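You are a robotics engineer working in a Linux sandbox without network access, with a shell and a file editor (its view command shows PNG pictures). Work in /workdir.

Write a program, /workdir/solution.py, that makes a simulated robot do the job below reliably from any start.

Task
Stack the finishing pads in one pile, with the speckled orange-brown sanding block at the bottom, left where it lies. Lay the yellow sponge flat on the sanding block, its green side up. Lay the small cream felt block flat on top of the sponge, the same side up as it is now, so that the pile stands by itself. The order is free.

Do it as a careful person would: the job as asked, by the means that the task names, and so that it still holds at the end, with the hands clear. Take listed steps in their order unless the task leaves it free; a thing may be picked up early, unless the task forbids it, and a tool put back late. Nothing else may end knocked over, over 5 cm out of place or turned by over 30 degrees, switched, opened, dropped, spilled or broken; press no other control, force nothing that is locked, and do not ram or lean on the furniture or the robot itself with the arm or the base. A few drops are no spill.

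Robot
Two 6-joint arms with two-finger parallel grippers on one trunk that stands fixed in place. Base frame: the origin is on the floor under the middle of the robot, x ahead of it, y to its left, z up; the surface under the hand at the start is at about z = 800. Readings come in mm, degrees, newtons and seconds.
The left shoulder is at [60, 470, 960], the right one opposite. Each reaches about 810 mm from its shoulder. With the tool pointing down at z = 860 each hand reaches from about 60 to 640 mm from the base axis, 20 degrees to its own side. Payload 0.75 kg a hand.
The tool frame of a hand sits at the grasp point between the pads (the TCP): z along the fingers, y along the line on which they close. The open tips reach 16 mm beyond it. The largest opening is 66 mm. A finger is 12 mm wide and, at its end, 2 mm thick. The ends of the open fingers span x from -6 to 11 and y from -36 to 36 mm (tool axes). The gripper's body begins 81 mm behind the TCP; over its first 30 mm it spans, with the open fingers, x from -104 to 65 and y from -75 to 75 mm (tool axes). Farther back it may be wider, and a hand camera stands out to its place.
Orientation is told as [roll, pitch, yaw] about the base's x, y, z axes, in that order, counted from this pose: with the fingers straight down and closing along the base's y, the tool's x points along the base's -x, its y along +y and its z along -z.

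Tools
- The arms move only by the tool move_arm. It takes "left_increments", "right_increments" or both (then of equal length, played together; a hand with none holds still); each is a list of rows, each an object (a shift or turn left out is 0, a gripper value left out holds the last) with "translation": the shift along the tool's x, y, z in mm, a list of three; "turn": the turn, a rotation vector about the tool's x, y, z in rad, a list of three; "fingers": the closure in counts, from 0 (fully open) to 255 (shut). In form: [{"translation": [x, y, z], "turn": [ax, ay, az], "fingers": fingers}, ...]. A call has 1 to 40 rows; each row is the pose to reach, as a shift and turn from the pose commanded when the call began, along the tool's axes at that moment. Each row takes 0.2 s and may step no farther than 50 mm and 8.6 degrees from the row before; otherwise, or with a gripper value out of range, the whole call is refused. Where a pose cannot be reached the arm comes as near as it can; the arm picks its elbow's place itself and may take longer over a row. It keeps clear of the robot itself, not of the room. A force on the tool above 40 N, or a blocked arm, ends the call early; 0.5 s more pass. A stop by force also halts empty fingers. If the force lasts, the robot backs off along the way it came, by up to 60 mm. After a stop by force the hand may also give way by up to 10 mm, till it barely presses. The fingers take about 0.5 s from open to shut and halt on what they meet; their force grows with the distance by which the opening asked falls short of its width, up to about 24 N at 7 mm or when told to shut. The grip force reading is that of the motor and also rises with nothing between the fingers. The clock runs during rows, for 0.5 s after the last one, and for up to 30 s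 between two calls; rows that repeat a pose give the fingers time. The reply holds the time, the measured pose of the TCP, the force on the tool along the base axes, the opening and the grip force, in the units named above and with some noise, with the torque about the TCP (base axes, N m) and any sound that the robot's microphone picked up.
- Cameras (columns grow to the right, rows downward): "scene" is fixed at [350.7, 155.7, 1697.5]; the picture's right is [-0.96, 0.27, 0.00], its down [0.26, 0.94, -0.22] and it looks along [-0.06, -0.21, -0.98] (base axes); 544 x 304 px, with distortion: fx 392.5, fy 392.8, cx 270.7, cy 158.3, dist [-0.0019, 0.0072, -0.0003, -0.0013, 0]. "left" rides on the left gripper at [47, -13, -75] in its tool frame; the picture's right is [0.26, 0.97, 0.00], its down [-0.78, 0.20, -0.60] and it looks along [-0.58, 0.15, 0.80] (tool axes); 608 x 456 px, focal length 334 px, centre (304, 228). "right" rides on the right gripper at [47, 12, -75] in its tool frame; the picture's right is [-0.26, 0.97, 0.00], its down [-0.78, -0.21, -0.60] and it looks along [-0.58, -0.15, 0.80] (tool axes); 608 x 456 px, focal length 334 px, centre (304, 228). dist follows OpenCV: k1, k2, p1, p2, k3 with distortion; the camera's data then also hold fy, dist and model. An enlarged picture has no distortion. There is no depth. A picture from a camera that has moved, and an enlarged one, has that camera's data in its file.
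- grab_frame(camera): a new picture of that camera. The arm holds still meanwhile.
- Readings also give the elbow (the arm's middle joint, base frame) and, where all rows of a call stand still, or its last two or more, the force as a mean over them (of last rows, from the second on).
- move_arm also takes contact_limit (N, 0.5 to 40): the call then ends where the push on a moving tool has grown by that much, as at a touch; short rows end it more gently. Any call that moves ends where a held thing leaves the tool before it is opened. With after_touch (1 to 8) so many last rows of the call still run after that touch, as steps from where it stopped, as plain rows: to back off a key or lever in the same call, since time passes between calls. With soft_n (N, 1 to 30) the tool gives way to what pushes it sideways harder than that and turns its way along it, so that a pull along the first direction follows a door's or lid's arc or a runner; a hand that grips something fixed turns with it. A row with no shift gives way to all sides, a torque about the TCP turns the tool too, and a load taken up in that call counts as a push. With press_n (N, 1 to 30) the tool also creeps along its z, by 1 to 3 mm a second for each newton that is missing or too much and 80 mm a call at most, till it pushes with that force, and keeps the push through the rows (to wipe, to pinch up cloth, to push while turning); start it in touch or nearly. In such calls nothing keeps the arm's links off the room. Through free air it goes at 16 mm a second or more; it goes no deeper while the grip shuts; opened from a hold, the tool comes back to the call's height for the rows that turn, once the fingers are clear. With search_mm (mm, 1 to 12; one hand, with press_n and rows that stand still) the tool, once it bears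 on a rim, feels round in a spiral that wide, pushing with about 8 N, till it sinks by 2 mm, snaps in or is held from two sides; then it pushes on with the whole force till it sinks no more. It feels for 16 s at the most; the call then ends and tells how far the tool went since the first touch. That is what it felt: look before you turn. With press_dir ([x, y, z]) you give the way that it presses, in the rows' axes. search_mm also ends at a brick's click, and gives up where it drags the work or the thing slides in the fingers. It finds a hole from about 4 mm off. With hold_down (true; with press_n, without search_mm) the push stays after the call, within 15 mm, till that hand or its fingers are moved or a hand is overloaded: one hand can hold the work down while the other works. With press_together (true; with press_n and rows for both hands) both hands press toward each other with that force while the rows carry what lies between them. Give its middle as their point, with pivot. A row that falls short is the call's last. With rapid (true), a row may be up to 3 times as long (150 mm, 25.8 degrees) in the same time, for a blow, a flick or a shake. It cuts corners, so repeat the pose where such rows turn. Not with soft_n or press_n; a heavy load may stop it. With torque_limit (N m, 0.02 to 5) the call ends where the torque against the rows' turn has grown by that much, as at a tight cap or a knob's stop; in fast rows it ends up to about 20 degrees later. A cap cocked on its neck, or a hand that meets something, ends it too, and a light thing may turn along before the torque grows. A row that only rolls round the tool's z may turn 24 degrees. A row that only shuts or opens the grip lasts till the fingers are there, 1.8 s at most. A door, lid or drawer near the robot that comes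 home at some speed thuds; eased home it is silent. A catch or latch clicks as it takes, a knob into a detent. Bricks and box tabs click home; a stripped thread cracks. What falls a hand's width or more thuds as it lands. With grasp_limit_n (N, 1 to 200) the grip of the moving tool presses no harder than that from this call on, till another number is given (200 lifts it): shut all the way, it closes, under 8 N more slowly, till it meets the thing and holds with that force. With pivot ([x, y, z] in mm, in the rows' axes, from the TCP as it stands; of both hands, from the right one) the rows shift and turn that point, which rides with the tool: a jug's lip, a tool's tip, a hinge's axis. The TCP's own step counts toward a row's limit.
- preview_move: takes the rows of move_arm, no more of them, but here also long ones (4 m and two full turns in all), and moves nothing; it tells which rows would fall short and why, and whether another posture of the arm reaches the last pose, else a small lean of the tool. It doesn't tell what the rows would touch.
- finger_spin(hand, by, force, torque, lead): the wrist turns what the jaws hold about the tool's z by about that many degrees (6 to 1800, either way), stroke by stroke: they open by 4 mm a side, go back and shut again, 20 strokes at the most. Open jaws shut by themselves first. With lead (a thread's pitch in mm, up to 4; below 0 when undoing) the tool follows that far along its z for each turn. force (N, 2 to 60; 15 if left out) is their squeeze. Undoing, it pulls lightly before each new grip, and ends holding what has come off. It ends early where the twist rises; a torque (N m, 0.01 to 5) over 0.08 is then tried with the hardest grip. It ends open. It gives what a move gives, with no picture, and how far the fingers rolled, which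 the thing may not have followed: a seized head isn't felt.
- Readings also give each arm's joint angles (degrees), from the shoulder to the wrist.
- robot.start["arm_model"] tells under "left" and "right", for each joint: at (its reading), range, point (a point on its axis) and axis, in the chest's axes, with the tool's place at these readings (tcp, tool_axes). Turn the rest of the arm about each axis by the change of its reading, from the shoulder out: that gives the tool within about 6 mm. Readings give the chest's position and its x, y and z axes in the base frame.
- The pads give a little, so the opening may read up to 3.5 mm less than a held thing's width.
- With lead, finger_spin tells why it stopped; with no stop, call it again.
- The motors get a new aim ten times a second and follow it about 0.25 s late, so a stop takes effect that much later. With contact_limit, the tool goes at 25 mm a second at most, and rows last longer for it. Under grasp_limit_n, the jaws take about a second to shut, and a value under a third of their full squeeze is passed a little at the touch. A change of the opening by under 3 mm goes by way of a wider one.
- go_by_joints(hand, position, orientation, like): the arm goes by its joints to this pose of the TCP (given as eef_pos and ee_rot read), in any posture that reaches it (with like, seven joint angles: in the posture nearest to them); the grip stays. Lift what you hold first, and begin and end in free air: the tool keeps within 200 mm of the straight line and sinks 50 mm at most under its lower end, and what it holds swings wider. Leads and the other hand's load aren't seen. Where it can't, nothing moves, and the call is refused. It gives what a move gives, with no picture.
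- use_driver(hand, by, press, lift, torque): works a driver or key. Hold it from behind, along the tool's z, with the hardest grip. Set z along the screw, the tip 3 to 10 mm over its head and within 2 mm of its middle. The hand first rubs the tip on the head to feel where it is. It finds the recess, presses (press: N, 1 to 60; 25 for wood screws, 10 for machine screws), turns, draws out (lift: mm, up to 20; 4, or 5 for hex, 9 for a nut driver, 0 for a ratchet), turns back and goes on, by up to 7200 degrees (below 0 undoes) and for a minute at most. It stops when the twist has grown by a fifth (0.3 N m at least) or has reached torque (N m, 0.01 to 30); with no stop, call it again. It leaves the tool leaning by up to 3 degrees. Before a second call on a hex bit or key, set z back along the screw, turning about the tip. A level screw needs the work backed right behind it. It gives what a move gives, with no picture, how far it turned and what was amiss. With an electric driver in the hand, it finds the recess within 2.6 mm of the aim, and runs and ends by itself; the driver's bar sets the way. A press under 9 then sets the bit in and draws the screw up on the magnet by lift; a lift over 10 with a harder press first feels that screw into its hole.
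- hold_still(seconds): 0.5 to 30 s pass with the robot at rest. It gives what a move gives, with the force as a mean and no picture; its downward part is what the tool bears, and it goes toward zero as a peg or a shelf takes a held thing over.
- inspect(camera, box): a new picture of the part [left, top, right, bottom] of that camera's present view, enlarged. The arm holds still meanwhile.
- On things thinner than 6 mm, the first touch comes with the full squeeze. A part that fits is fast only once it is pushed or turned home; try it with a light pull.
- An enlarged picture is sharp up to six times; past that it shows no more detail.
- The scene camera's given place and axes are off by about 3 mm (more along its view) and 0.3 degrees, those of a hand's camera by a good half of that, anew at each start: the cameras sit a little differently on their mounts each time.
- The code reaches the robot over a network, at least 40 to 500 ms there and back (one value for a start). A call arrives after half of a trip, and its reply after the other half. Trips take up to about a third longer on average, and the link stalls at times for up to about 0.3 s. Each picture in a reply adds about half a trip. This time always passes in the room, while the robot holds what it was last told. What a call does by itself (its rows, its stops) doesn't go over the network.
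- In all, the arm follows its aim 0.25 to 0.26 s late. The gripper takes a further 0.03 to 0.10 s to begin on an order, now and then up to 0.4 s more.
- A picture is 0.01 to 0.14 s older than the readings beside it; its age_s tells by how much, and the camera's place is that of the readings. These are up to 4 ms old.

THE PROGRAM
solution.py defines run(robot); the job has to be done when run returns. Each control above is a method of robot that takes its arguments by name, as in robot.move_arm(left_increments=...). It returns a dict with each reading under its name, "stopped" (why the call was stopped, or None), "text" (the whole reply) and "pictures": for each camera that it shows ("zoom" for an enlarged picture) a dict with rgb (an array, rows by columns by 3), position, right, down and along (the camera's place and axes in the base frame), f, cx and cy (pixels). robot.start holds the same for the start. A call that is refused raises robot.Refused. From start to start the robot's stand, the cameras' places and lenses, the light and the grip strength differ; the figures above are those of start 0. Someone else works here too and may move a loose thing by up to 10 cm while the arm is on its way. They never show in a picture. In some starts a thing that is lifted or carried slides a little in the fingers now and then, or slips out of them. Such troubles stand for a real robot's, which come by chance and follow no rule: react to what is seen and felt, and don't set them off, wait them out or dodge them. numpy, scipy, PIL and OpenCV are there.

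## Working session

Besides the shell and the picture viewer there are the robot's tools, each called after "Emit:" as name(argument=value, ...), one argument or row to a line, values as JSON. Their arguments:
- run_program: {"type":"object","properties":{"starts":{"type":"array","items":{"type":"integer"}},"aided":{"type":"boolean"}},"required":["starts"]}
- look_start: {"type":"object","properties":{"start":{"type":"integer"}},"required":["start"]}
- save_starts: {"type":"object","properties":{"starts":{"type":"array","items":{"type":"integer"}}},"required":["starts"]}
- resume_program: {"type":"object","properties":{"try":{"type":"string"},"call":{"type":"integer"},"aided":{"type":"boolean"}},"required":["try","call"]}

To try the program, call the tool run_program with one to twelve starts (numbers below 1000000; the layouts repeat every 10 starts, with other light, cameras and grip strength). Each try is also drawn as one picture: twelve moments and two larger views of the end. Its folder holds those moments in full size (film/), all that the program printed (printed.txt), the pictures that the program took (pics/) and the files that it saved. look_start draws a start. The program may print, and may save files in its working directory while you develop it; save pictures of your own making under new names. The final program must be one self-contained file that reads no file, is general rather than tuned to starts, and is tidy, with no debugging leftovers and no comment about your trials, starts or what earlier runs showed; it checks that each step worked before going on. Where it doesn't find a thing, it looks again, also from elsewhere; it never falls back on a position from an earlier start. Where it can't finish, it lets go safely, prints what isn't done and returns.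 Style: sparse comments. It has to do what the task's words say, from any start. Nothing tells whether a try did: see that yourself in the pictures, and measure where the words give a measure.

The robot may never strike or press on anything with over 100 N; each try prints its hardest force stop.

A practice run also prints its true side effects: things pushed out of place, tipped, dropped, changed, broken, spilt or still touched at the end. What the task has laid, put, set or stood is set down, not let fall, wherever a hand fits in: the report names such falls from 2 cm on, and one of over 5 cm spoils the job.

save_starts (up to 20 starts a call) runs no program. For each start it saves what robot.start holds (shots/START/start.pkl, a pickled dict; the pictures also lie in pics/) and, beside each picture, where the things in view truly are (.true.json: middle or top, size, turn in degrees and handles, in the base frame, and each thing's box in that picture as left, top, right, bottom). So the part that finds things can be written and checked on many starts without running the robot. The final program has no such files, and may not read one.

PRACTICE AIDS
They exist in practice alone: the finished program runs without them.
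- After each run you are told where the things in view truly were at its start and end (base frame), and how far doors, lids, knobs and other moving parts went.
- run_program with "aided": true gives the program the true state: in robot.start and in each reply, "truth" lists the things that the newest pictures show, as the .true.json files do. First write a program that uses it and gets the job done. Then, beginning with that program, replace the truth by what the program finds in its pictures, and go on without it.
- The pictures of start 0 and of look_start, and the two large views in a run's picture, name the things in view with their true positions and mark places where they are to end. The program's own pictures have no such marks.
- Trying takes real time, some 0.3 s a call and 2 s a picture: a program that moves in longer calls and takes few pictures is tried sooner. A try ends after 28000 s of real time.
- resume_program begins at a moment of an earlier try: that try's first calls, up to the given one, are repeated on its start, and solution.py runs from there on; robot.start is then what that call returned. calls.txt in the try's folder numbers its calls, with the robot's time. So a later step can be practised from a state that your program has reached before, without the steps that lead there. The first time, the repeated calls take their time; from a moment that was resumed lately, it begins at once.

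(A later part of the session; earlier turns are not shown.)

```bash
cd /workdir && cat my/p2.py my/inj.py my/mk.sh my/dev.py
```

```text
# -------------------------------------------------------------------- arms

def tool(x, z, lean):
    """Tool pose in a pad's frame: fingertips at (x, 0, z), pointing down and toward +x by lean degrees.

    Held this way round, the hand's camera looks straight down between the fingers.
    """
    R = turn([0, -np.radians(lean), 0]) @ np.diag([1., -1, -1])
    return pose(R, [x, 0, z] - R @ (-1.2, 0, 15.5))


def finger(side, width):
    """Corners of a finger's silhouette in the tool frame, from its root round the tip and back."""
    corners = np.array([(15.7, 17.5, -20), (8.4, 2.7, 15.4), (8.4, 0, 15.4), (-1.2, 0, 15.5), (-13.8, 3.5, -20)])
    return (corners + (0, width / 2, 0)) * (1, side, 1)


def mount_shift(view, width):
    """The camera's offset from its stated place, seen from the fingers' edges; the view is in the tool frame."""
    part = np.linspace(.15, .85, 10)[:, None]
    points, along = [], []
    for side, k in itertools.product((1, -1), (0, 2, 3)):
        a, b = finger(side, width)[k:k + 2]
        points.append(a + part * (b - a))
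        along.append(np.tile(side * (b - a), (len(part), 1)))
    points, along, shift = np.vstack(points), np.vstack(along), np.zeros(3)
    for reach in (24, 16, 10, 6, 4, 3):
        uv = view.project(points - shift)
        normals = (view.project(points - shift + .01 * along) - uv)[:, ::-1] * [-1, 1]
        normals /= norm(normals, axis=1, keepdims=True)
        offset, strength, _ = edges(view, -view.light, uv, normals, reach)
        J = np.stack([((view.project(points - shift - e) - uv) * normals).sum(1) / .1 for e in .1 * np.eye(3)], 1)
        change = np.zeros(3)
        for n in range(1, 6):
            r = J @ change - offset
            w = (strength > .25) / (1 + (r / max(.7, reach / n ** 2)) ** 2)
            change = np.linalg.solve(J.T @ (J * w[:, None]) + np.eye(3), J.T @ (w * offset) - shift)
        shift += change
    return shift, np.mean((abs(r) < 1) & (strength > .25))


class Stopped(Exception):
    """A move ended early, or a check failed."""


class Arm:
    JOINTS = [0, 1, 3, 4, 5, 6]
    WRIST = (0, 0, -200)

    def __init__(self, robot, hand):
        self.robot, self.hand = robot, hand
        self.side = 1 if hand == 'left' else -1
        start = robot.start
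        self.update(start)
        self.command = self.read
        self.mount = inv(self.read) @ View(start['pictures'][hand]).pose
        self.shift, self.shift_quality = np.zeros(3), .3
        self.twist = np.eye(4)  # from the tool's orientation as read to the true one

        model = start['arm_model'][hand]
        chest = pose(orthonormal(start['chest axes']).T, start['chest position'])
        axes = np.array(model['axis'])[self.JOINTS] @ chest[:3, :3].T
        self.axes = axes / norm(axes, axis=1, keepdims=True)
        self.points = apply(chest, np.array(model['point'])[self.JOINTS])
        self.home_angles = np.radians(model['at'])[self.JOINTS]
        self.home = chest @ pose(orthonormal(model['tool_axes']).T, model['tcp'])
        self.limits = np.radians(model['range'])[self.JOINTS].T
        self.shoulder = self.points[1]
        self.angles = self.solve(self.read, self.home_angles)
        self.way, self.bias = np.zeros(6), np.zeros(6)

    @property
    def now(self):
        return self.read @ self.twist

    def update(self, reply):
        R = Rotation.from_euler('xyz', reply[self.hand + '_ee_rot'], degrees=True).as_matrix()
        self.read = pose(R @ np.diag([-1., 1, -1]), reply[self.hand + '_eef_pos'])
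        self.width = reply[self.hand + '_width']

    def forward(self, angles):
        T, axes, points = np.eye(4), [], []
        for axis, point, change in zip(self.axes, self.points, angles - self.home_angles):
            axes.append(T[:3, :3] @ axis)
            points.append(apply(T, point))
            R = turn(axis * change)
            T = T @ pose(R, point - R @ point)
        T = T @ self.home
        return T, np.r_[np.cross(axes, T[:3, 3] - points).T, 200 * np.array(axes).T]

    def solve(self, goal, angles):
        for _ in range(30):
            T, J = self.forward(angles)
            error = np.r_[goal[:3, 3] - T[:3, 3], 200 * rotvec(goal @ inv(T))]
            if norm(error) < .01:
                break
            step = np.linalg.solve(J.T @ J + 30 * np.eye(6), J.T @ error)
            angles = np.clip(angles + step / max(1, abs(step).max() / .4), *self.limits)
        return angles

    def wrist(self, T):
        return apply(T @ self.twist.T, self.WRIST) - self.shoulder

    def heading(self, T):
        x, y, _ = self.wrist(T)
        return np.arctan2(y, x)

    def turnout(self, T):
        """The tool's yaw from the arm's heading; the wrist's roll cannot pass through 0 or 2 pi."""
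        T_read = T @ self.twist.T
        return (np.arctan2(T_read[0, 1], -T_read[1, 1]) - self.heading(T)) % (2 * np.pi)

    def within_reach(self, T, stretch=597):
        x, y, z = self.wrist(T)
        excess = max(0, 1 - np.sqrt(max(stretch ** 2 - z ** 2, 0)) / np.hypot(x, y))
        return flat(-excess * x, -excess * y) @ T

    def lag(self, T):
        """How far gravity and friction leave each joint short of its aim, given the way it last turned."""
        out = np.hypot(*self.wrist(T)[:2]) / 500 - 1
        sag = np.array([0, -.65 - 1.7 * out, .1 + .8 * out, 0, -.25, 0])
        friction = np.array([.2, 1.22 + .8 * out, .46, .12, .22, .16])
        return np.radians(sag + self.way * friction) + self.bias

    def send(self, rows):
        try:
            reply = self.robot.move_arm(**{self.hand + '_increments': rows})
        except self.robot.Refused as why:
            raise Stopped(why)
        self.update(reply)
        self.angles = self.solve(self.read, self.angles)
        if reply['stopped']:
            self.command = self.read
            raise Stopped(reply['stopped'])

    def go(self, *goals, step=25):
        """Move the tool along straight lines, at most step mm a row, and let it come to rest."""
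        path = [self.now]
        for goal in goals:
            path += between(path[-1], self.within_reach(goal), step, min(5, .6 * step))
        angles = self.solve(self.read, self.angles)
        mark, aims = angles.copy(), [self.command]
        for T in map(self.within_reach, path[1:]):
            angles = self.solve(T @ self.twist.T, angles)
            moving = abs(angles - mark) > np.radians(.03)
            self.way[moving], mark[moving] = np.sign(angles - mark)[moving], angles[moving]
            aims += between(aims[-1], self.forward(angles + self.lag(T))[0], 45, 8)
        aims += aims[-1:] * 2
        for i in range(1, len(aims), 40):
            rows = [inv(self.command) @ T for T in aims[i:i + 40]]
            self.send([{'translation': T[:3, 3].tolist(), 'turn': rotvec(T).tolist()} for T in rows])
            self.command = aims[i:i + 40][-1]
        self.bias += .6 * np.clip(angles - self.angles, -.015, .015)

    def travel(self, goal):
        """Go through free air, turning the way round that the wrist allows."""
        now = self.now
        swing = self.turnout(goal) + self.heading(goal) - self.turnout(now) - self.heading(now)
        middle = pose(turn([0, 0, swing / 2]) @ now[:3, :3], (now[:3, 3] + goal[:3, 3]) / 2)
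        self.go(*([middle] if abs(swing) > 2.5 else []), goal, step=26)

    def slant(self, spot):
        """Look at a spot from above and from the shoulder's side."""
        x, y, _ = spot - self.shoulder
        yaw = np.arctan2(y, x) + (.5 if self.turnout(self.now) < np.pi else -.5)
        self.travel(self.within_reach(flat(*spot, yaw) @ tool(-55, 100, 42), 585))
        return self.look()

    def park(self):
        rest = flat(280, 350 * self.side, TABLE + 190, -self.side * np.pi / 2) @ tool(0, 0, 20)
        if norm(self.now[:3, 3] - rest[:3, 3]) > 30:
            if self.now[2, 3] < TABLE + 125:
                self.go(flat(z=TABLE + 135 - self.now[2, 3]) @ self.now, step=15)
            self.travel(rest)

    def grip(self, closure):
        self.send([{'fingers': closure}] * 3)

    def look(self):
        view = View(self.robot.grab_frame(camera=self.hand)['pictures'][self.hand])
        self.read = view.pose @ inv(self.mount)
        if self.width > OPENING - 1 and self.shift_quality < .7:
            view.pose = self.mount
            shift, quality = mount_shift(view, OPENING)
            if quality > self.shift_quality:
                self.shift, self.shift_quality = shift, quality
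        view.pose = self.now @ pose(p=self.shift) @ self.mount
        for side in (1, -1):
            corners = finger(side, self.width)
            roots = corners[[0, 4]] + 1.1 * (corners[[0, 4]] - corners[[1, 3]])
            view.hide(apply(self.now, np.r_[corners, roots]), 4)
        return view

    def level(self, seen, yaw):
        """Learn the orientation error from a pad known to lie flat at this yaw; gives its corrected pose."""
        fix = pose(flat(yaw=yaw)[:3, :3] @ seen[:3, :3].T)
        change = pose(self.now[:3, :3].T @ fix[:3, :3] @ self.now[:3, :3])
        if np.degrees(norm(rotvec(self.twist @ change))) > 12:
            return seen
        relative = inv(self.now) @ seen
        self.twist = pose(orthonormal(self.twist @ change))
        return self.now @ relative


# ---- fault injection (development only)
KEYS = {(336.5, 109.6, 982.5): 0, (338.9, 102.7, 1016.1): 1, (347.3, 68.5, 981.5): 2, (332.4, 123.5, 1025.0): 3, (339.8, 97.1, 982.1): 4, (347.6, 65.0, 981.7): 5, (333.7, 119.1, 1019.3): 6, (350.5, 51.5, 1036.3): 7, (342.8, 88.4, 1004.1): 8, (281.8, 68.7, 1058.1): 9, (272.6, 99.4, 1063.5): 10, (345.3, 77.3, 981.7): 11, (345.2, 76.4, 981.8): 12, (341.0, 96.5, 1007.5): 13, (277.7, 84.5, 1071.0): 14, (352.0, 36.2, 980.9): 15, (346.4, 74.6, 1013.4): 16, (281.2, 71.4, 1059.2): 17, (283.2, 62.3, 1072.4): 18, (330.5, 128.2, 1030.9): 19}

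PLAN = {0: ('drop', SPONGE, .86), 1: ('drop', SPONGE, .62), 2: ('drop', FELT, .5), 3: ('move', FELT, (0, 95, 0)), 4: ('move', FELT, (-30, 40, 80)),
        5: ('move', SPONGE, (40, -60, 40)), 6: ('map', BLOCK, (50, -45, 0)), 7: ('drop', FELT, .72), 8: ('aim', FELT, 0), 9: ('drop', SPONGE, .5),
        10: ('drop', FELT, .85), 11: ('move', SPONGE, (-50, 40, -50)), 12: ('aim', SPONGE, 0), 13: ('move', FELT, (90, -30, -45)), 14: ('move', SPONGE, (60, 0, 90)),
        15: ('drop', FELT, .25), 16: ('drop', SPONGE, .72), 17: ('hit', FELT, 0), 18: ('drop', FELT, .62), 19: ('drop', SPONGE, .3)}
_aim, _transfer, _run2, _lower = Job.aim, Job.transfer, run, Job.lower
FAULT = [None]
def aim(self, arm, pad, held, support, below, target, z):
    f = FAULT[0]
    if f and f[0] == 'drop' and f[1] is pad:
        FAULT[0] = None; here = arm.now @ held; p = here[:3, 3] + f[2] * (target - here)[:3, 3]
        self.carry(arm, held, flat(*p, yaw_of(here)), z); log('INJECT drop'); arm.grip(0)
        if pad is SPONGE: arm.go(arm.now @ held @ flat(14) @ inv(held), step=8)
        arm.grip(GRASPS[pad][0].closure); raise Stopped('injected drop')
    if f and f[0] == 'aim' and f[1] is pad:
        FAULT[0] = None; log('INJECT aim'); below = flat(40, 20) @ below; target = flat(40, 20) @ target
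    return _aim(self, arm, pad, held, support, below, target, z)
def transfer(self, pad, support):
    f = FAULT[0]
    if f and f[0] == 'move' and f[1] is pad:
        FAULT[0] = None; old = self.places[pad]; spot = flat(f[2][0], f[2][1]) @ old @ flat(yaw=np.radians(f[2][2]))
        self.free_spots = lambda pad: [spot]
        _transfer(self, pad, None); del self.free_spots; log('INJECT moved')
        for arm in self.arms: arm.park()
        self.places[pad] = old
    if f and f[0] == 'map':
        FAULT[0] = None; log('INJECT map'); self.places[f[1]] = flat(*f[2][:2]) @ self.places[f[1]]
    _transfer(self, pad, support)
def lower(self, arm, pad, held, target):
    f = FAULT[0]
    if f and f[0] == 'hit' and f[1] is pad:
        FAULT[0] = None; log('INJECT hit'); target = flat(z=-11) @ target
    return _lower(self, arm, pad, held, target)
Job.aim, Job.transfer, Job.lower = aim, transfer, lower
def run(robot):
    k = min(KEYS, key=lambda k: norm(np.subtract(k, robot.start['left_eef_pos'])))
    FAULT[0] = PLAN[KEYS[k]]; _print('fault', FAULT[0][0], FAULT[0][1].name, FAULT[0][2]); _run2(robot)
#!/bin/sh
cd /workdir
cat my/p1.py my/p2.py my/p3.py > my/sol.py
if [ "$1" = final ]; then cp my/sol.py solution.py; else cat my/sol.py my/dev.py $1 > solution.py; fi
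python3 -m py_compile solution.py
python3 -c "import runpy; runpy.run_path(\"solution.py\")" && echo built


# ---- development wrapper
import sys, pickle
_run, _Fit, _go, _plan, _level, _check, _print = run, Fit.__init__, Arm.go, Job.plan, Arm.level, Job.check_pile, print
np.set_printoptions(suppress=True, precision=1, linewidth=200)
class Spy:
    def __init__(s, r): s.r, s.start, s.Refused, s.n, s.t, s.truth = r, r.start, r.Refused, 0, 0, {}; s.note(r.start)
    def note(s, rep):
        s.t = rep.get('t', s.t)
        for x in rep.get('truth') or []:
            old = s.truth.get(x['name']); s.truth[x['name']] = x
            if old and x['name'] in NAME.values() and norm(np.subtract(old['centre'], x['centre'])) > 1.1:
                log('      truth', x['name'][:6], x['centre'], x.get('yaw', ''), x.get('tilt', ''), [int(c[2]) for c in x.get('corners', [])])
    def __getattr__(s, k):
        def f(**kw):
            rep = getattr(s.r, k)(**kw); s.n += 1; s.note(rep); s.last = rep
            if rep.get('stopped'): log('STOP', rep['stopped'], '|', rep['text'][:200].replace('\n', ' '))
            return rep
        return f
OUT = None; SPY = None; NAME = {BLOCK: 'sanding block', SPONGE: 'sponge', FELT: 'hard felt polishing block'}; FITS = []; MOVES = []
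def log(*a): _print('%3d %5.1f' % (SPY.n, SPY.t), *a, file=OUT, flush=True)
def fit_init(self, view, pad, guess, slack, reaches, *a, **k):
    _Fit(self, view, pad, guess, slack, reaches, *a, **k)
    who = sys._getframe(1).f_code.co_name; who = sys._getframe(2).f_code.co_name if who[0] == "<" else who; D = inv(guess) @ self.pose; t = SPY.truth.get(NAME[pad])
    if view.dist is None or self.match > .7:
        log('%-8s %-5s' % (who, pad.colour), 'm%.2f s%.2f c%.2f' % (self.match, self.seen, self.colour), 'at', self.pose[:3, 3].round(), 'd', D[:3, 3], np.degrees(rotvec(D)),
        '' if t is None else 'err %s' % (self.pose[:3, 3] - t['centre']).round())
    FITS.append(dict(n=SPY.n, who=who, pad=pad.colour, pose=self.pose, guess=guess, cam=view.pose, slack=slack, reaches=reaches, free=np.packbits(view.free > .5), q=(self.match, self.seen, self.colour), truth=t))
def go(self, *goals, **kw):
    before = self.solve(self.read, self.angles); cmd0 = self.solve(self.command, before)
    try: _go(self, *goals, **kw)
    finally:
        MOVES.append(dict(n=SPY.n, hand=self.hand, before=before, cmd0=cmd0, cmd=self.solve(self.command, self.angles), act=self.angles, way=self.way.copy(), step=kw.get('step'), goal=self.angles, force=SPY.last.get(self.hand + '_ft_force')))
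        D = inv(goals[-1]) @ self.now; d = self.now[:3, 3] - goals[-1][:3, 3]
        if norm(d) > (2 if kw.get('step', 25) < 20 else 9) or norm(rotvec(D)) > .05: log('   miss', self.hand, sys._getframe(1).f_code.co_name, d, np.degrees(rotvec(D)), 'stretch %d' % norm(self.wrist(self.now)))
def plan(self, *a):
    r = _plan(self, *a); log('plan', r[0].hand, r[1].lean, r[1].x, r[3][:3, 3].round(), 'yaw %.0f' % np.degrees(yaw_of(r[3])), 'stretch %d' % norm(r[0].wrist(r[3] @ r[1].clear))); return r
def level(self, *a):
    r = _level(self, *a); log('   twist', np.degrees(rotvec(self.twist)), 'shift', self.shift, '%.2f' % self.shift_quality); return r
def check(self, *a):
    _check(self, *a)
    for p, q in ((SPONGE, BLOCK), (FELT, SPONGE)):
        if p not in self.places or q not in self.places: continue
        D = inv(self.places[q]) @ self.places[p]; t = [SPY.truth.get(NAME[k]) for k in (p, q)]
        if norm(D[:2, 3]) < 60: log('PILE', p.colour, self.places[p][:3, 3] - self.places[q][:3, 3], 'tilt %.1f' % tilt_of(D), 'true', None if None in t else np.subtract(t[0]['centre'], t[1]['centre']))
Fit.__init__, Arm.go, Job.plan, Arm.level, Job.check_pile = fit_init, go, plan, level, check
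def print(*a, **k):
    log('SAY', *a); _print(*a, **k)
def run(robot):
    global SPY, OUT
    OUT = open('out.txt', 'w'); SPY = Spy(robot)
    try: _run(SPY)
    finally: pickle.dump(FITS, open('fits.pkl', 'wb')); pickle.dump(MOVES, open('moves.pkl', 'wb'))
```

```bash
cd /workdir && cat my/p3.py
```

```text
# --------------------------------------------------------------------- job

class Grasp:
    """Fingertips at (x, z) in the pad's frame, reached by coming down lead mm farther out."""

    def __init__(self, lean, x, z, lead, closure):
        self.lean, self.x, self.closure = lean, x, closure
        self.hold = tool(x, z, lean)
        self.down = tool(x + lead, z, lean)
        self.clear = tool(x + lead, z + 32, lean)

    def squared(self, held):
        """The pad's pose in the tool frame once the jaws have centred and squared it."""
        D = self.hold @ held
        return inv(self.hold) @ pose(turn(rotvec(D) * (0, 1, 0)), D[:3, 3] * (1, 0, 1))


# The sponge is as wide as the open jaws: they slide on over its rounded far corners and pinch it lightly.
GRASPS = {SPONGE: [Grasp(lean, 50, -9, 16, 38) for lean in (28, 33)],
          FELT: [Grasp(lean, x, -5, 0, 255) for lean, x in ((25, 8), (30, 4), (35, 0), (35, -8))]}
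GRIPPER = np.array([(x, y, 15) for x in (-1, 8) for y in (-36, 36)] +
                   [(x, y, -20) for x in (-14, 16) for y in (-50, -37, 37, 50)] +
                   [(x, y, -81) for x in (-104, -70, -35) for y in range(-75, 76, 30)])
ENDS = (np.eye(4), flat(yaw=np.pi))
SKEWS = [flat(yaw=np.radians(degrees)) for degrees in (0, -8, 8, -16, 16, -32, 32, -48, 48)]
CLOSE = (30, 24, 18, 14, 10, 7, 4, 3, 3)
LOOSE = (15, 15, 10, 6, 6, 8)


def on_top(pad, support, place):
    return place @ flat(z=(support.height + pad.height) / 2)


def beneath(pad, upper, place):
    return place @ flat(z=-(upper.height + pad.height) / 2)


def find_near(view, pad, guess, share=.35):
    """The pad's pose in a hand's view: at the guess, leaning there, or elsewhere; None if it is not seen."""
    fits = [Fit(view, pad, guess, LOOSE, CLOSE)]
    if fits[0].match < .85:
        for tilt in np.radians([(0, 20, 0), (0, -20, 0), (25, 0, 0), (-25, 0, 0)]):
            fits.append(Fit(view, pad, guess @ pose(turn(tilt), (0, 0, 8)), LOOSE, CLOSE))
        fits += search(view, pad, guess[2, 3], LOOSE, CLOSE[2:])
    fits = [fit for fit in fits if fit.match > .6 and fit.match + fit.colour > 1.35 and fit.seen > share
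            and -20 < fit.pose[2, 3] - TABLE - pad.height / 2 < 85]
    if fits:
        return facing(max(fits, key=lambda fit: fit.match - tilt_of(fit.pose) / 200).pose, guess)


class Job:
    def __init__(self, robot):
        self.robot = robot
        self.arms = [Arm(robot, 'left'), Arm(robot, 'right')]
        self.places = {}
        self.decoys = {pad: [] for pad in PILE}
        self.checked = False
        self.scene = None

    # ---- where things are

    def rests_on(self, pad, support, margin):
        if pad not in self.places or support not in self.places:
            return False
        return norm((self.places[pad] - self.places[support])[:2, 3]) < margin

    def overlaps(self, pad, other):
        return other in self.places and pad.overlaps(self.places[pad], other, self.places[other])

    def rule_out(self, pad):
        self.decoys[pad].append(self.places.pop(pad))
        self.checked = False

    def adopt(self, pad, poses):
        """Believe the first of these poses that has not been ruled out."""
        for T in poses:
            if all(norm((T - decoy)[:2, 3]) > 25 for decoy in self.decoys[pad]):
                self.places[pad], self.checked = levelled(T), False
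                return True
        return False

    def settle_heights(self, eye):
        """Put each pad at the height of what it lies on, along its line of sight."""
        for k, pad in enumerate(PILE):
            centre, z = self.places[pad][:3, 3], TABLE
            for lower in PILE[:k]:
                if lower.distance(self.places[lower], centre, 2) < 0:
                    z = max(z, self.places[lower][2, 3] + lower.height / 2)
            ray = centre - eye
            self.places[pad] = flat(*ray * (z + pad.height / 2 - centre[2]) / ray[2]) @ self.places[pad]

    def survey(self):
        for arm in self.arms:
            arm.park()
        view = self.scene = View(self.robot.grab_frame(camera='scene')['pictures']['scene'])
        view.hide_dark()
        above = []
        for pad in PILE[::-1]:
            old = self.places.get(pad)
            z = TABLE + pad.height / 2 if old is None else old[2, 3]
            fits = search(view, pad, z, (6, 6, .3, .3, .3, 6), (4, 3, 2, 2))
            if fits and min(fits[0].match, fits[0].colour, fits[0].seen) > .93:
                self.decoys[pad].clear()
            found = [fit.pose for fit in fits
                     if fit.seen > .7 or any(pad.overlaps(fit.pose, upper, self.places[upper], 15) for upper in above)]
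            if old is None or (view.share(view.free, apply(old, pad.face)) > .7
                               and not any(near(old, T, 12, 10) for T in found)):
                self.places.pop(pad, None)
                self.adopt(pad, found)
            if pad in self.places:
                view.hide(apply(self.places[pad], pad.body), 1)
                above.append(pad)
        for pad, upper in ((FELT, None), (SPONGE, FELT), (BLOCK, SPONGE)):
            if pad not in self.places:
                hidden = [beneath(pad, upper, T) for T in [self.places.get(upper)] if T is not None
                          and view.share(view.likeness[pad.colour], apply(T, pad.face * 1.5)) > .03]
                if not self.adopt(pad, hidden):
                    self.sweep(pad)
        self.settle_heights(view.pose[:3, 3])

    def sweep(self, pad):
        """Search the table with the hands' cameras."""
        for x, y in ((450, 250), (480, 60), (560, 330), (450, -250), (480, -60), (560, -330)):
            arm = self.use(self.arms[y < 0])
            view = arm.slant(np.array([x, y, TABLE + 70]))
            for _, guess in candidates(view, pad, TABLE + pad.height / 2, count=2):
                seen = find_near(arm.slant(guess[:3, 3] + (0, 0, 30)), pad, guess, .8)
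                if seen is not None:
                    self.places[pad], self.checked = flat(*seen[:2, 3], guess[2, 3], yaw_of(seen)), False
                    return
        raise Stopped(f'the {pad.name} is not in sight')

    def use(self, arm):
        for other in self.arms:
            if other is not arm:
                other.park()
        return arm

    def examine(self, arm, pad, place, lean):
        """Look down on a pad from two heights; gives its pose as this arm measures it."""
        for heights in ((100, 135), (55, 75)):
            for height in heights:
                arm.travel(arm.within_reach(place @ tool(15, height, lean), 580))
                seen = find_near(arm.look(), pad, place)
                if seen is not None:
                    break
            else:
                self.rule_out(pad)
                raise Stopped(f'the {pad.name} is not where it was')
            if tilt_of(seen) > 12:
                place = seen
                continue
            same = near(levelled(place), levelled(seen), 32, 13)
            place = arm.level(seen, yaw_of(place if same else seen))
            if not same:
                self.places[pad], self.checked = flat(z=self.places[pad][2, 3] - place[2, 3]) @ place, False
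                raise Stopped(f'the {pad.name} has been moved')
        return place

    def check_pile(self, first):
        """Measure how the pads lie on one another, from one side or else from the other."""
        pile = PILE[::-1] if self.rests_on(FELT, SPONGE, 40) else PILE[1::-1]
        for arm in sorted(self.arms, key=lambda arm: arm is not first):
            view = self.use(arm).slant(self.places[SPONGE][:3, 3])
            seen, error, slack = {}, np.eye(4), (12, 12, 6, 3, 3, 8)
            for pad in pile:
                guesses = [error @ self.places[pad]] + [beneath(pad, *upper) for upper in list(seen.items())[-1:]]
                fit = max((Fit(view, pad, guess, slack, CLOSE, whole=pad is FELT) for guess in guesses),
                          key=lambda fit: fit.match * fit.seen)
                if fit.match < .55 or fit.seen < .15 or tilt_of(fit.pose) > 12:
                    break
                seen[pad] = facing(fit.pose, guesses[0])
                error = seen[pad] @ inv(self.places[pad])
                slack = (10, 10, 1.5, 2, 2, 6) if pad is FELT else (10, 10, .5, .5, .5, 6)
                view.hide(apply(fit.pose, pad.body), 3)
            else:
                for pad in pile:
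                    D = inv(seen[BLOCK]) @ seen[pad]
                    height = self.places[pad][2, 3] - self.places[BLOCK][2, 3]
                    self.places[pad] = self.places[BLOCK] @ flat(*D[:2, 3], height, yaw_of(D))
                self.checked = True
                return
        self.rule_out(pad)
        raise Stopped(f'the {pad.name} does not lie in the pile')

    # ---- planning

    def crowding(self, pad, poses):
        """How far the gripper comes within 5 mm of the table or the other pads."""
        points = np.vstack([apply(T, GRIPPER) for T in poses])
        gaps = [other.distance(place, points) for other, place in self.places.items() if other is not pad]
        return max(0, 5 - np.min(gaps + [points[:, 2] - TABLE]))

    def ways(self, pad, start, goal, arms, skews=SKEWS):
        """Costed ways to take the pad from start to goal with one hand."""
        for arm, a, b, grasp, skew in itertools.product(arms, ENDS, ENDS, GRASPS[pad], skews):
            source, target = start @ a, goal @ b @ skew
            poses = [source @ grasp.down, target @ grasp.down]
            stretch = max(norm(arm.wrist(flat(z=20) @ T)) for T in poses)
            if stretch > 590:
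                continue
            turnouts = np.degrees([arm.turnout(T) for T in poses])
            crowding = self.crowding(pad, poses + [source @ grasp.hold])
            if np.ptp(turnouts) < 150 and abs(turnouts - 180).max() < 172 and crowding < 12:
                cost = max(0, stretch - 572) + abs(np.degrees(yaw_of(skew))) + 10 * crowding
                yield cost + .3 * (grasp.lean - grasp.x) + .03 * np.ptp(turnouts), arm, grasp, source, target

    def free_spots(self, pad):
        """Places on the bare table, to either side of the sanding block."""
        x, y, _ = self.places[BLOCK][:3, 3]
        for dx, dy, yaw in itertools.product((0, -40), (-180, 180, -250, 250), np.radians(range(0, 180, 30))):
            spot = flat(x + dx, y + dy, TABLE + pad.height / 2, yaw)
            ground = apply(spot, pad.face * (1.6, 1.9, -1))
            ground = ground[pad.distance(self.places[pad], ground, 2) > 10]
            if len(ground) > 30 and self.scene.share(self.scene.bare, ground) > .9:
                yield spot

    def plan(self, pad, support, start, arms):
        """The best way onto the support; else, or with no support, the best way to a free spot."""
        goal = on_top(pad, PILE[PILE.index(pad) - 1], self.places[PILE[PILE.index(pad) - 1]])
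        ways = [way + (support,) for way in self.ways(pad, start, goal, arms)] if support else []
        if not ways:
            for spot in self.free_spots(pad):
                first = min(self.ways(pad, start, spot, arms, SKEWS[:1]), key=lambda way: way[0], default=None)
                if first:
                    onward = min((way[0] for way in self.ways(pad, spot, goal, self.arms, SKEWS[:5])), default=300)
                    ways.append((first[0] + onward, *first[1:], None))
        if not ways:
            raise Stopped(f'the {pad.name} is out of reach')
        return min(ways, key=lambda way: way[0])[1:]

    # ---- handling

    def approach(self, arm, pad, grasp, place):
        """Lower the open fingers beside the pad, looking as they go; gives its pose."""
        for stage in (grasp.clear, grasp.down):
            arm.go(place @ stage, step=8)
            fit = Fit(arm.look(), pad, place, (4, 4, 2, 1, 1, 2), CLOSE[1:], rising=pad is FELT)
            if fit.match < .5 or not near(place, fit.pose, 10, 8):
                raise Stopped(f'the {pad.name} is not under the fingers')
            place = fit.pose
        return place

    def in_hand(self, arm, view, pad, held):
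        """The pad's pose in the tool frame, or None if the fingers have lost it."""
        slack = (6, 1, 3, 1, 4, 1) if pad is FELT else (6, 2, 3, 1.5, 5, 2)
        fit = Fit(view, pad, arm.now @ held, slack, CLOSE, rising=pad is FELT)
        seen = inv(arm.now) @ fit.pose
        if pad is FELT:
            return None if abs(arm.width - FELT.width) > 7 else seen if fit.match > .6 else held
        return seen if fit.match > .5 and fit.colour > .6 and near(held, seen, 25, 30) else None

    def still_held(self, arm, view, pad, held):
        held = self.in_hand(arm, view, pad, held)
        if held is None:
            raise Stopped(f'the {pad.name} is not in the fingers')
        return held

    def carry(self, arm, held, goal, z):
        """Bring the held pad over the goal, with its centre at height z."""
        here = arm.now @ held
        arm.go(*(flat(*T[:2, 3], z, yaw_of(T)) @ inv(held) for T in (here, goal)), step=15)

    def aim(self, arm, pad, held, support, below, target, z):
        """Hover beside the target, where the support shows; gives the hold and the support's pose."""
        self.carry(arm, held, target @ (flat(-25, 0) if pad is SPONGE else flat(5, 20 * arm.side)), z)
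        view = arm.look()
        held = self.still_held(arm, view, pad, held)
        view.hide(apply(arm.now @ held, pad.body), 4)
        fit = Fit(view, support, below, (5, 5, 1.5, .5, .5, 2), CLOSE[2:])
        if fit.match < .55 or not near(below, fit.pose, 15, 8):
            raise Stopped(f'the {support.name} has been moved')
        return held, levelled(fit.pose)

    def lower(self, arm, pad, held, target):
        arm.go(flat(z=8) @ target @ inv(held), step=6)
        held = self.still_held(arm, arm.look(), pad, held)
        arm.go(target @ inv(held), step=3)
        return held

    def release(self, arm, grasp):
        arm.grip(0)
        arm.go(flat(z=1) @ arm.now @ inv(grasp.hold) @ grasp.down, step=4)
        arm.go(flat(z=36) @ arm.now, step=8)

    def transfer(self, pad, support):
        arm, grasp, source, target, support = self.plan(pad, support, self.places[pad], self.arms)
        self.use(arm)
        if support:
            mapped = facing(self.places[support], target)
            below = self.examine(arm, support, mapped, grasp.lean)
            if tilt_of(below) > 1:
                self.rule_out(support)
                raise Stopped(f'the {support.name} does not lie flat')
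        twist = arm.twist
        place = self.examine(arm, pad, source, grasp.lean)
        if tilt_of(place) > 1:
            arm, grasp, source, target, support = self.plan(pad, None, place, [arm])
            place = self.examine(arm, pad, source, grasp.lean)
        place = self.approach(arm, pad, grasp, place)

        # The gripped felt would shove the soft sponge aside, so it is let go just above it.
        gap = 4 if support is None else 8 if pad is FELT else 0
        tops = [T[2, 3] + other.height / 2 for other, T in self.places.items() if other is not pad]
        z = max(tops[:] if support is None else [below[2, 3] + support.height / 2]) + pad.height / 2 + gap + 12
        held = inv(grasp.hold)
        try:
            arm.go(place @ grasp.hold, step=3)
            held = grasp.squared(inv(arm.now) @ place)
            arm.grip(grasp.closure)
            arm.go(flat(z=22) @ arm.now, step=8)
            held = self.still_held(arm, arm.look(), pad, held)
            if support:
                arm.twist = twist
                held, below = self.aim(arm, pad, held, support, below, below @ inv(mapped) @ target, z)
                self.lower(arm, pad, held, flat(z=gap) @ below @ inv(mapped) @ target)
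            else:
                self.carry(arm, held, target, z)
                self.lower(arm, pad, held, flat(z=gap) @ target)
            self.places[pad], self.checked = target, False
        except Stopped:
            held = self.in_hand(arm, arm.look(), pad, held)
            if held is not None:
                self.carry(arm, held, place, max((arm.now @ held)[2, 3], place[2, 3] + 12))
                arm.go(flat(z=4) @ place @ inv(held), step=6)
            raise
        finally:
            self.release(arm, grasp)
        if support:
            self.check_pile(arm)

    def next_move(self):
        """The pad to move and what it goes on; a pad that is in the way goes onto the table first."""
        if not self.rests_on(SPONGE, BLOCK, 15):
            if self.overlaps(FELT, SPONGE) or self.overlaps(FELT, BLOCK):
                return FELT, None
            return SPONGE, None if self.overlaps(SPONGE, BLOCK) else BLOCK
        if not self.rests_on(FELT, SPONGE, 17):
            return FELT, None if self.overlaps(FELT, SPONGE) else SPONGE

    def stack(self):
        for _ in range(12):
            try:
                self.survey()
                if not self.checked and self.rests_on(SPONGE, BLOCK, 28):
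                    self.check_pile(self.arms[int(self.places[SPONGE][1, 3] < 0)])
                elif self.next_move():
                    self.transfer(*self.next_move())
                else:
                    return
            except Stopped as why:
                print(f'Trying again: {why}.')
        for arm in self.arms:
            arm.park()


def run(robot):
    job = Job(robot)
    try:
        job.stack()
    except Stopped as why:
        print(f'Stopped: {why}.')
    undone = [(pad, support) for pad, support in ((SPONGE, BLOCK), (FELT, SPONGE))
              if not (job.checked and job.rests_on(pad, support, 17))]
    for pad, support in undone:
        print(f'Not done: the {pad.name} is not known to lie on the {support.name}.')
    if not undone:
        print('The pile stands.')
```

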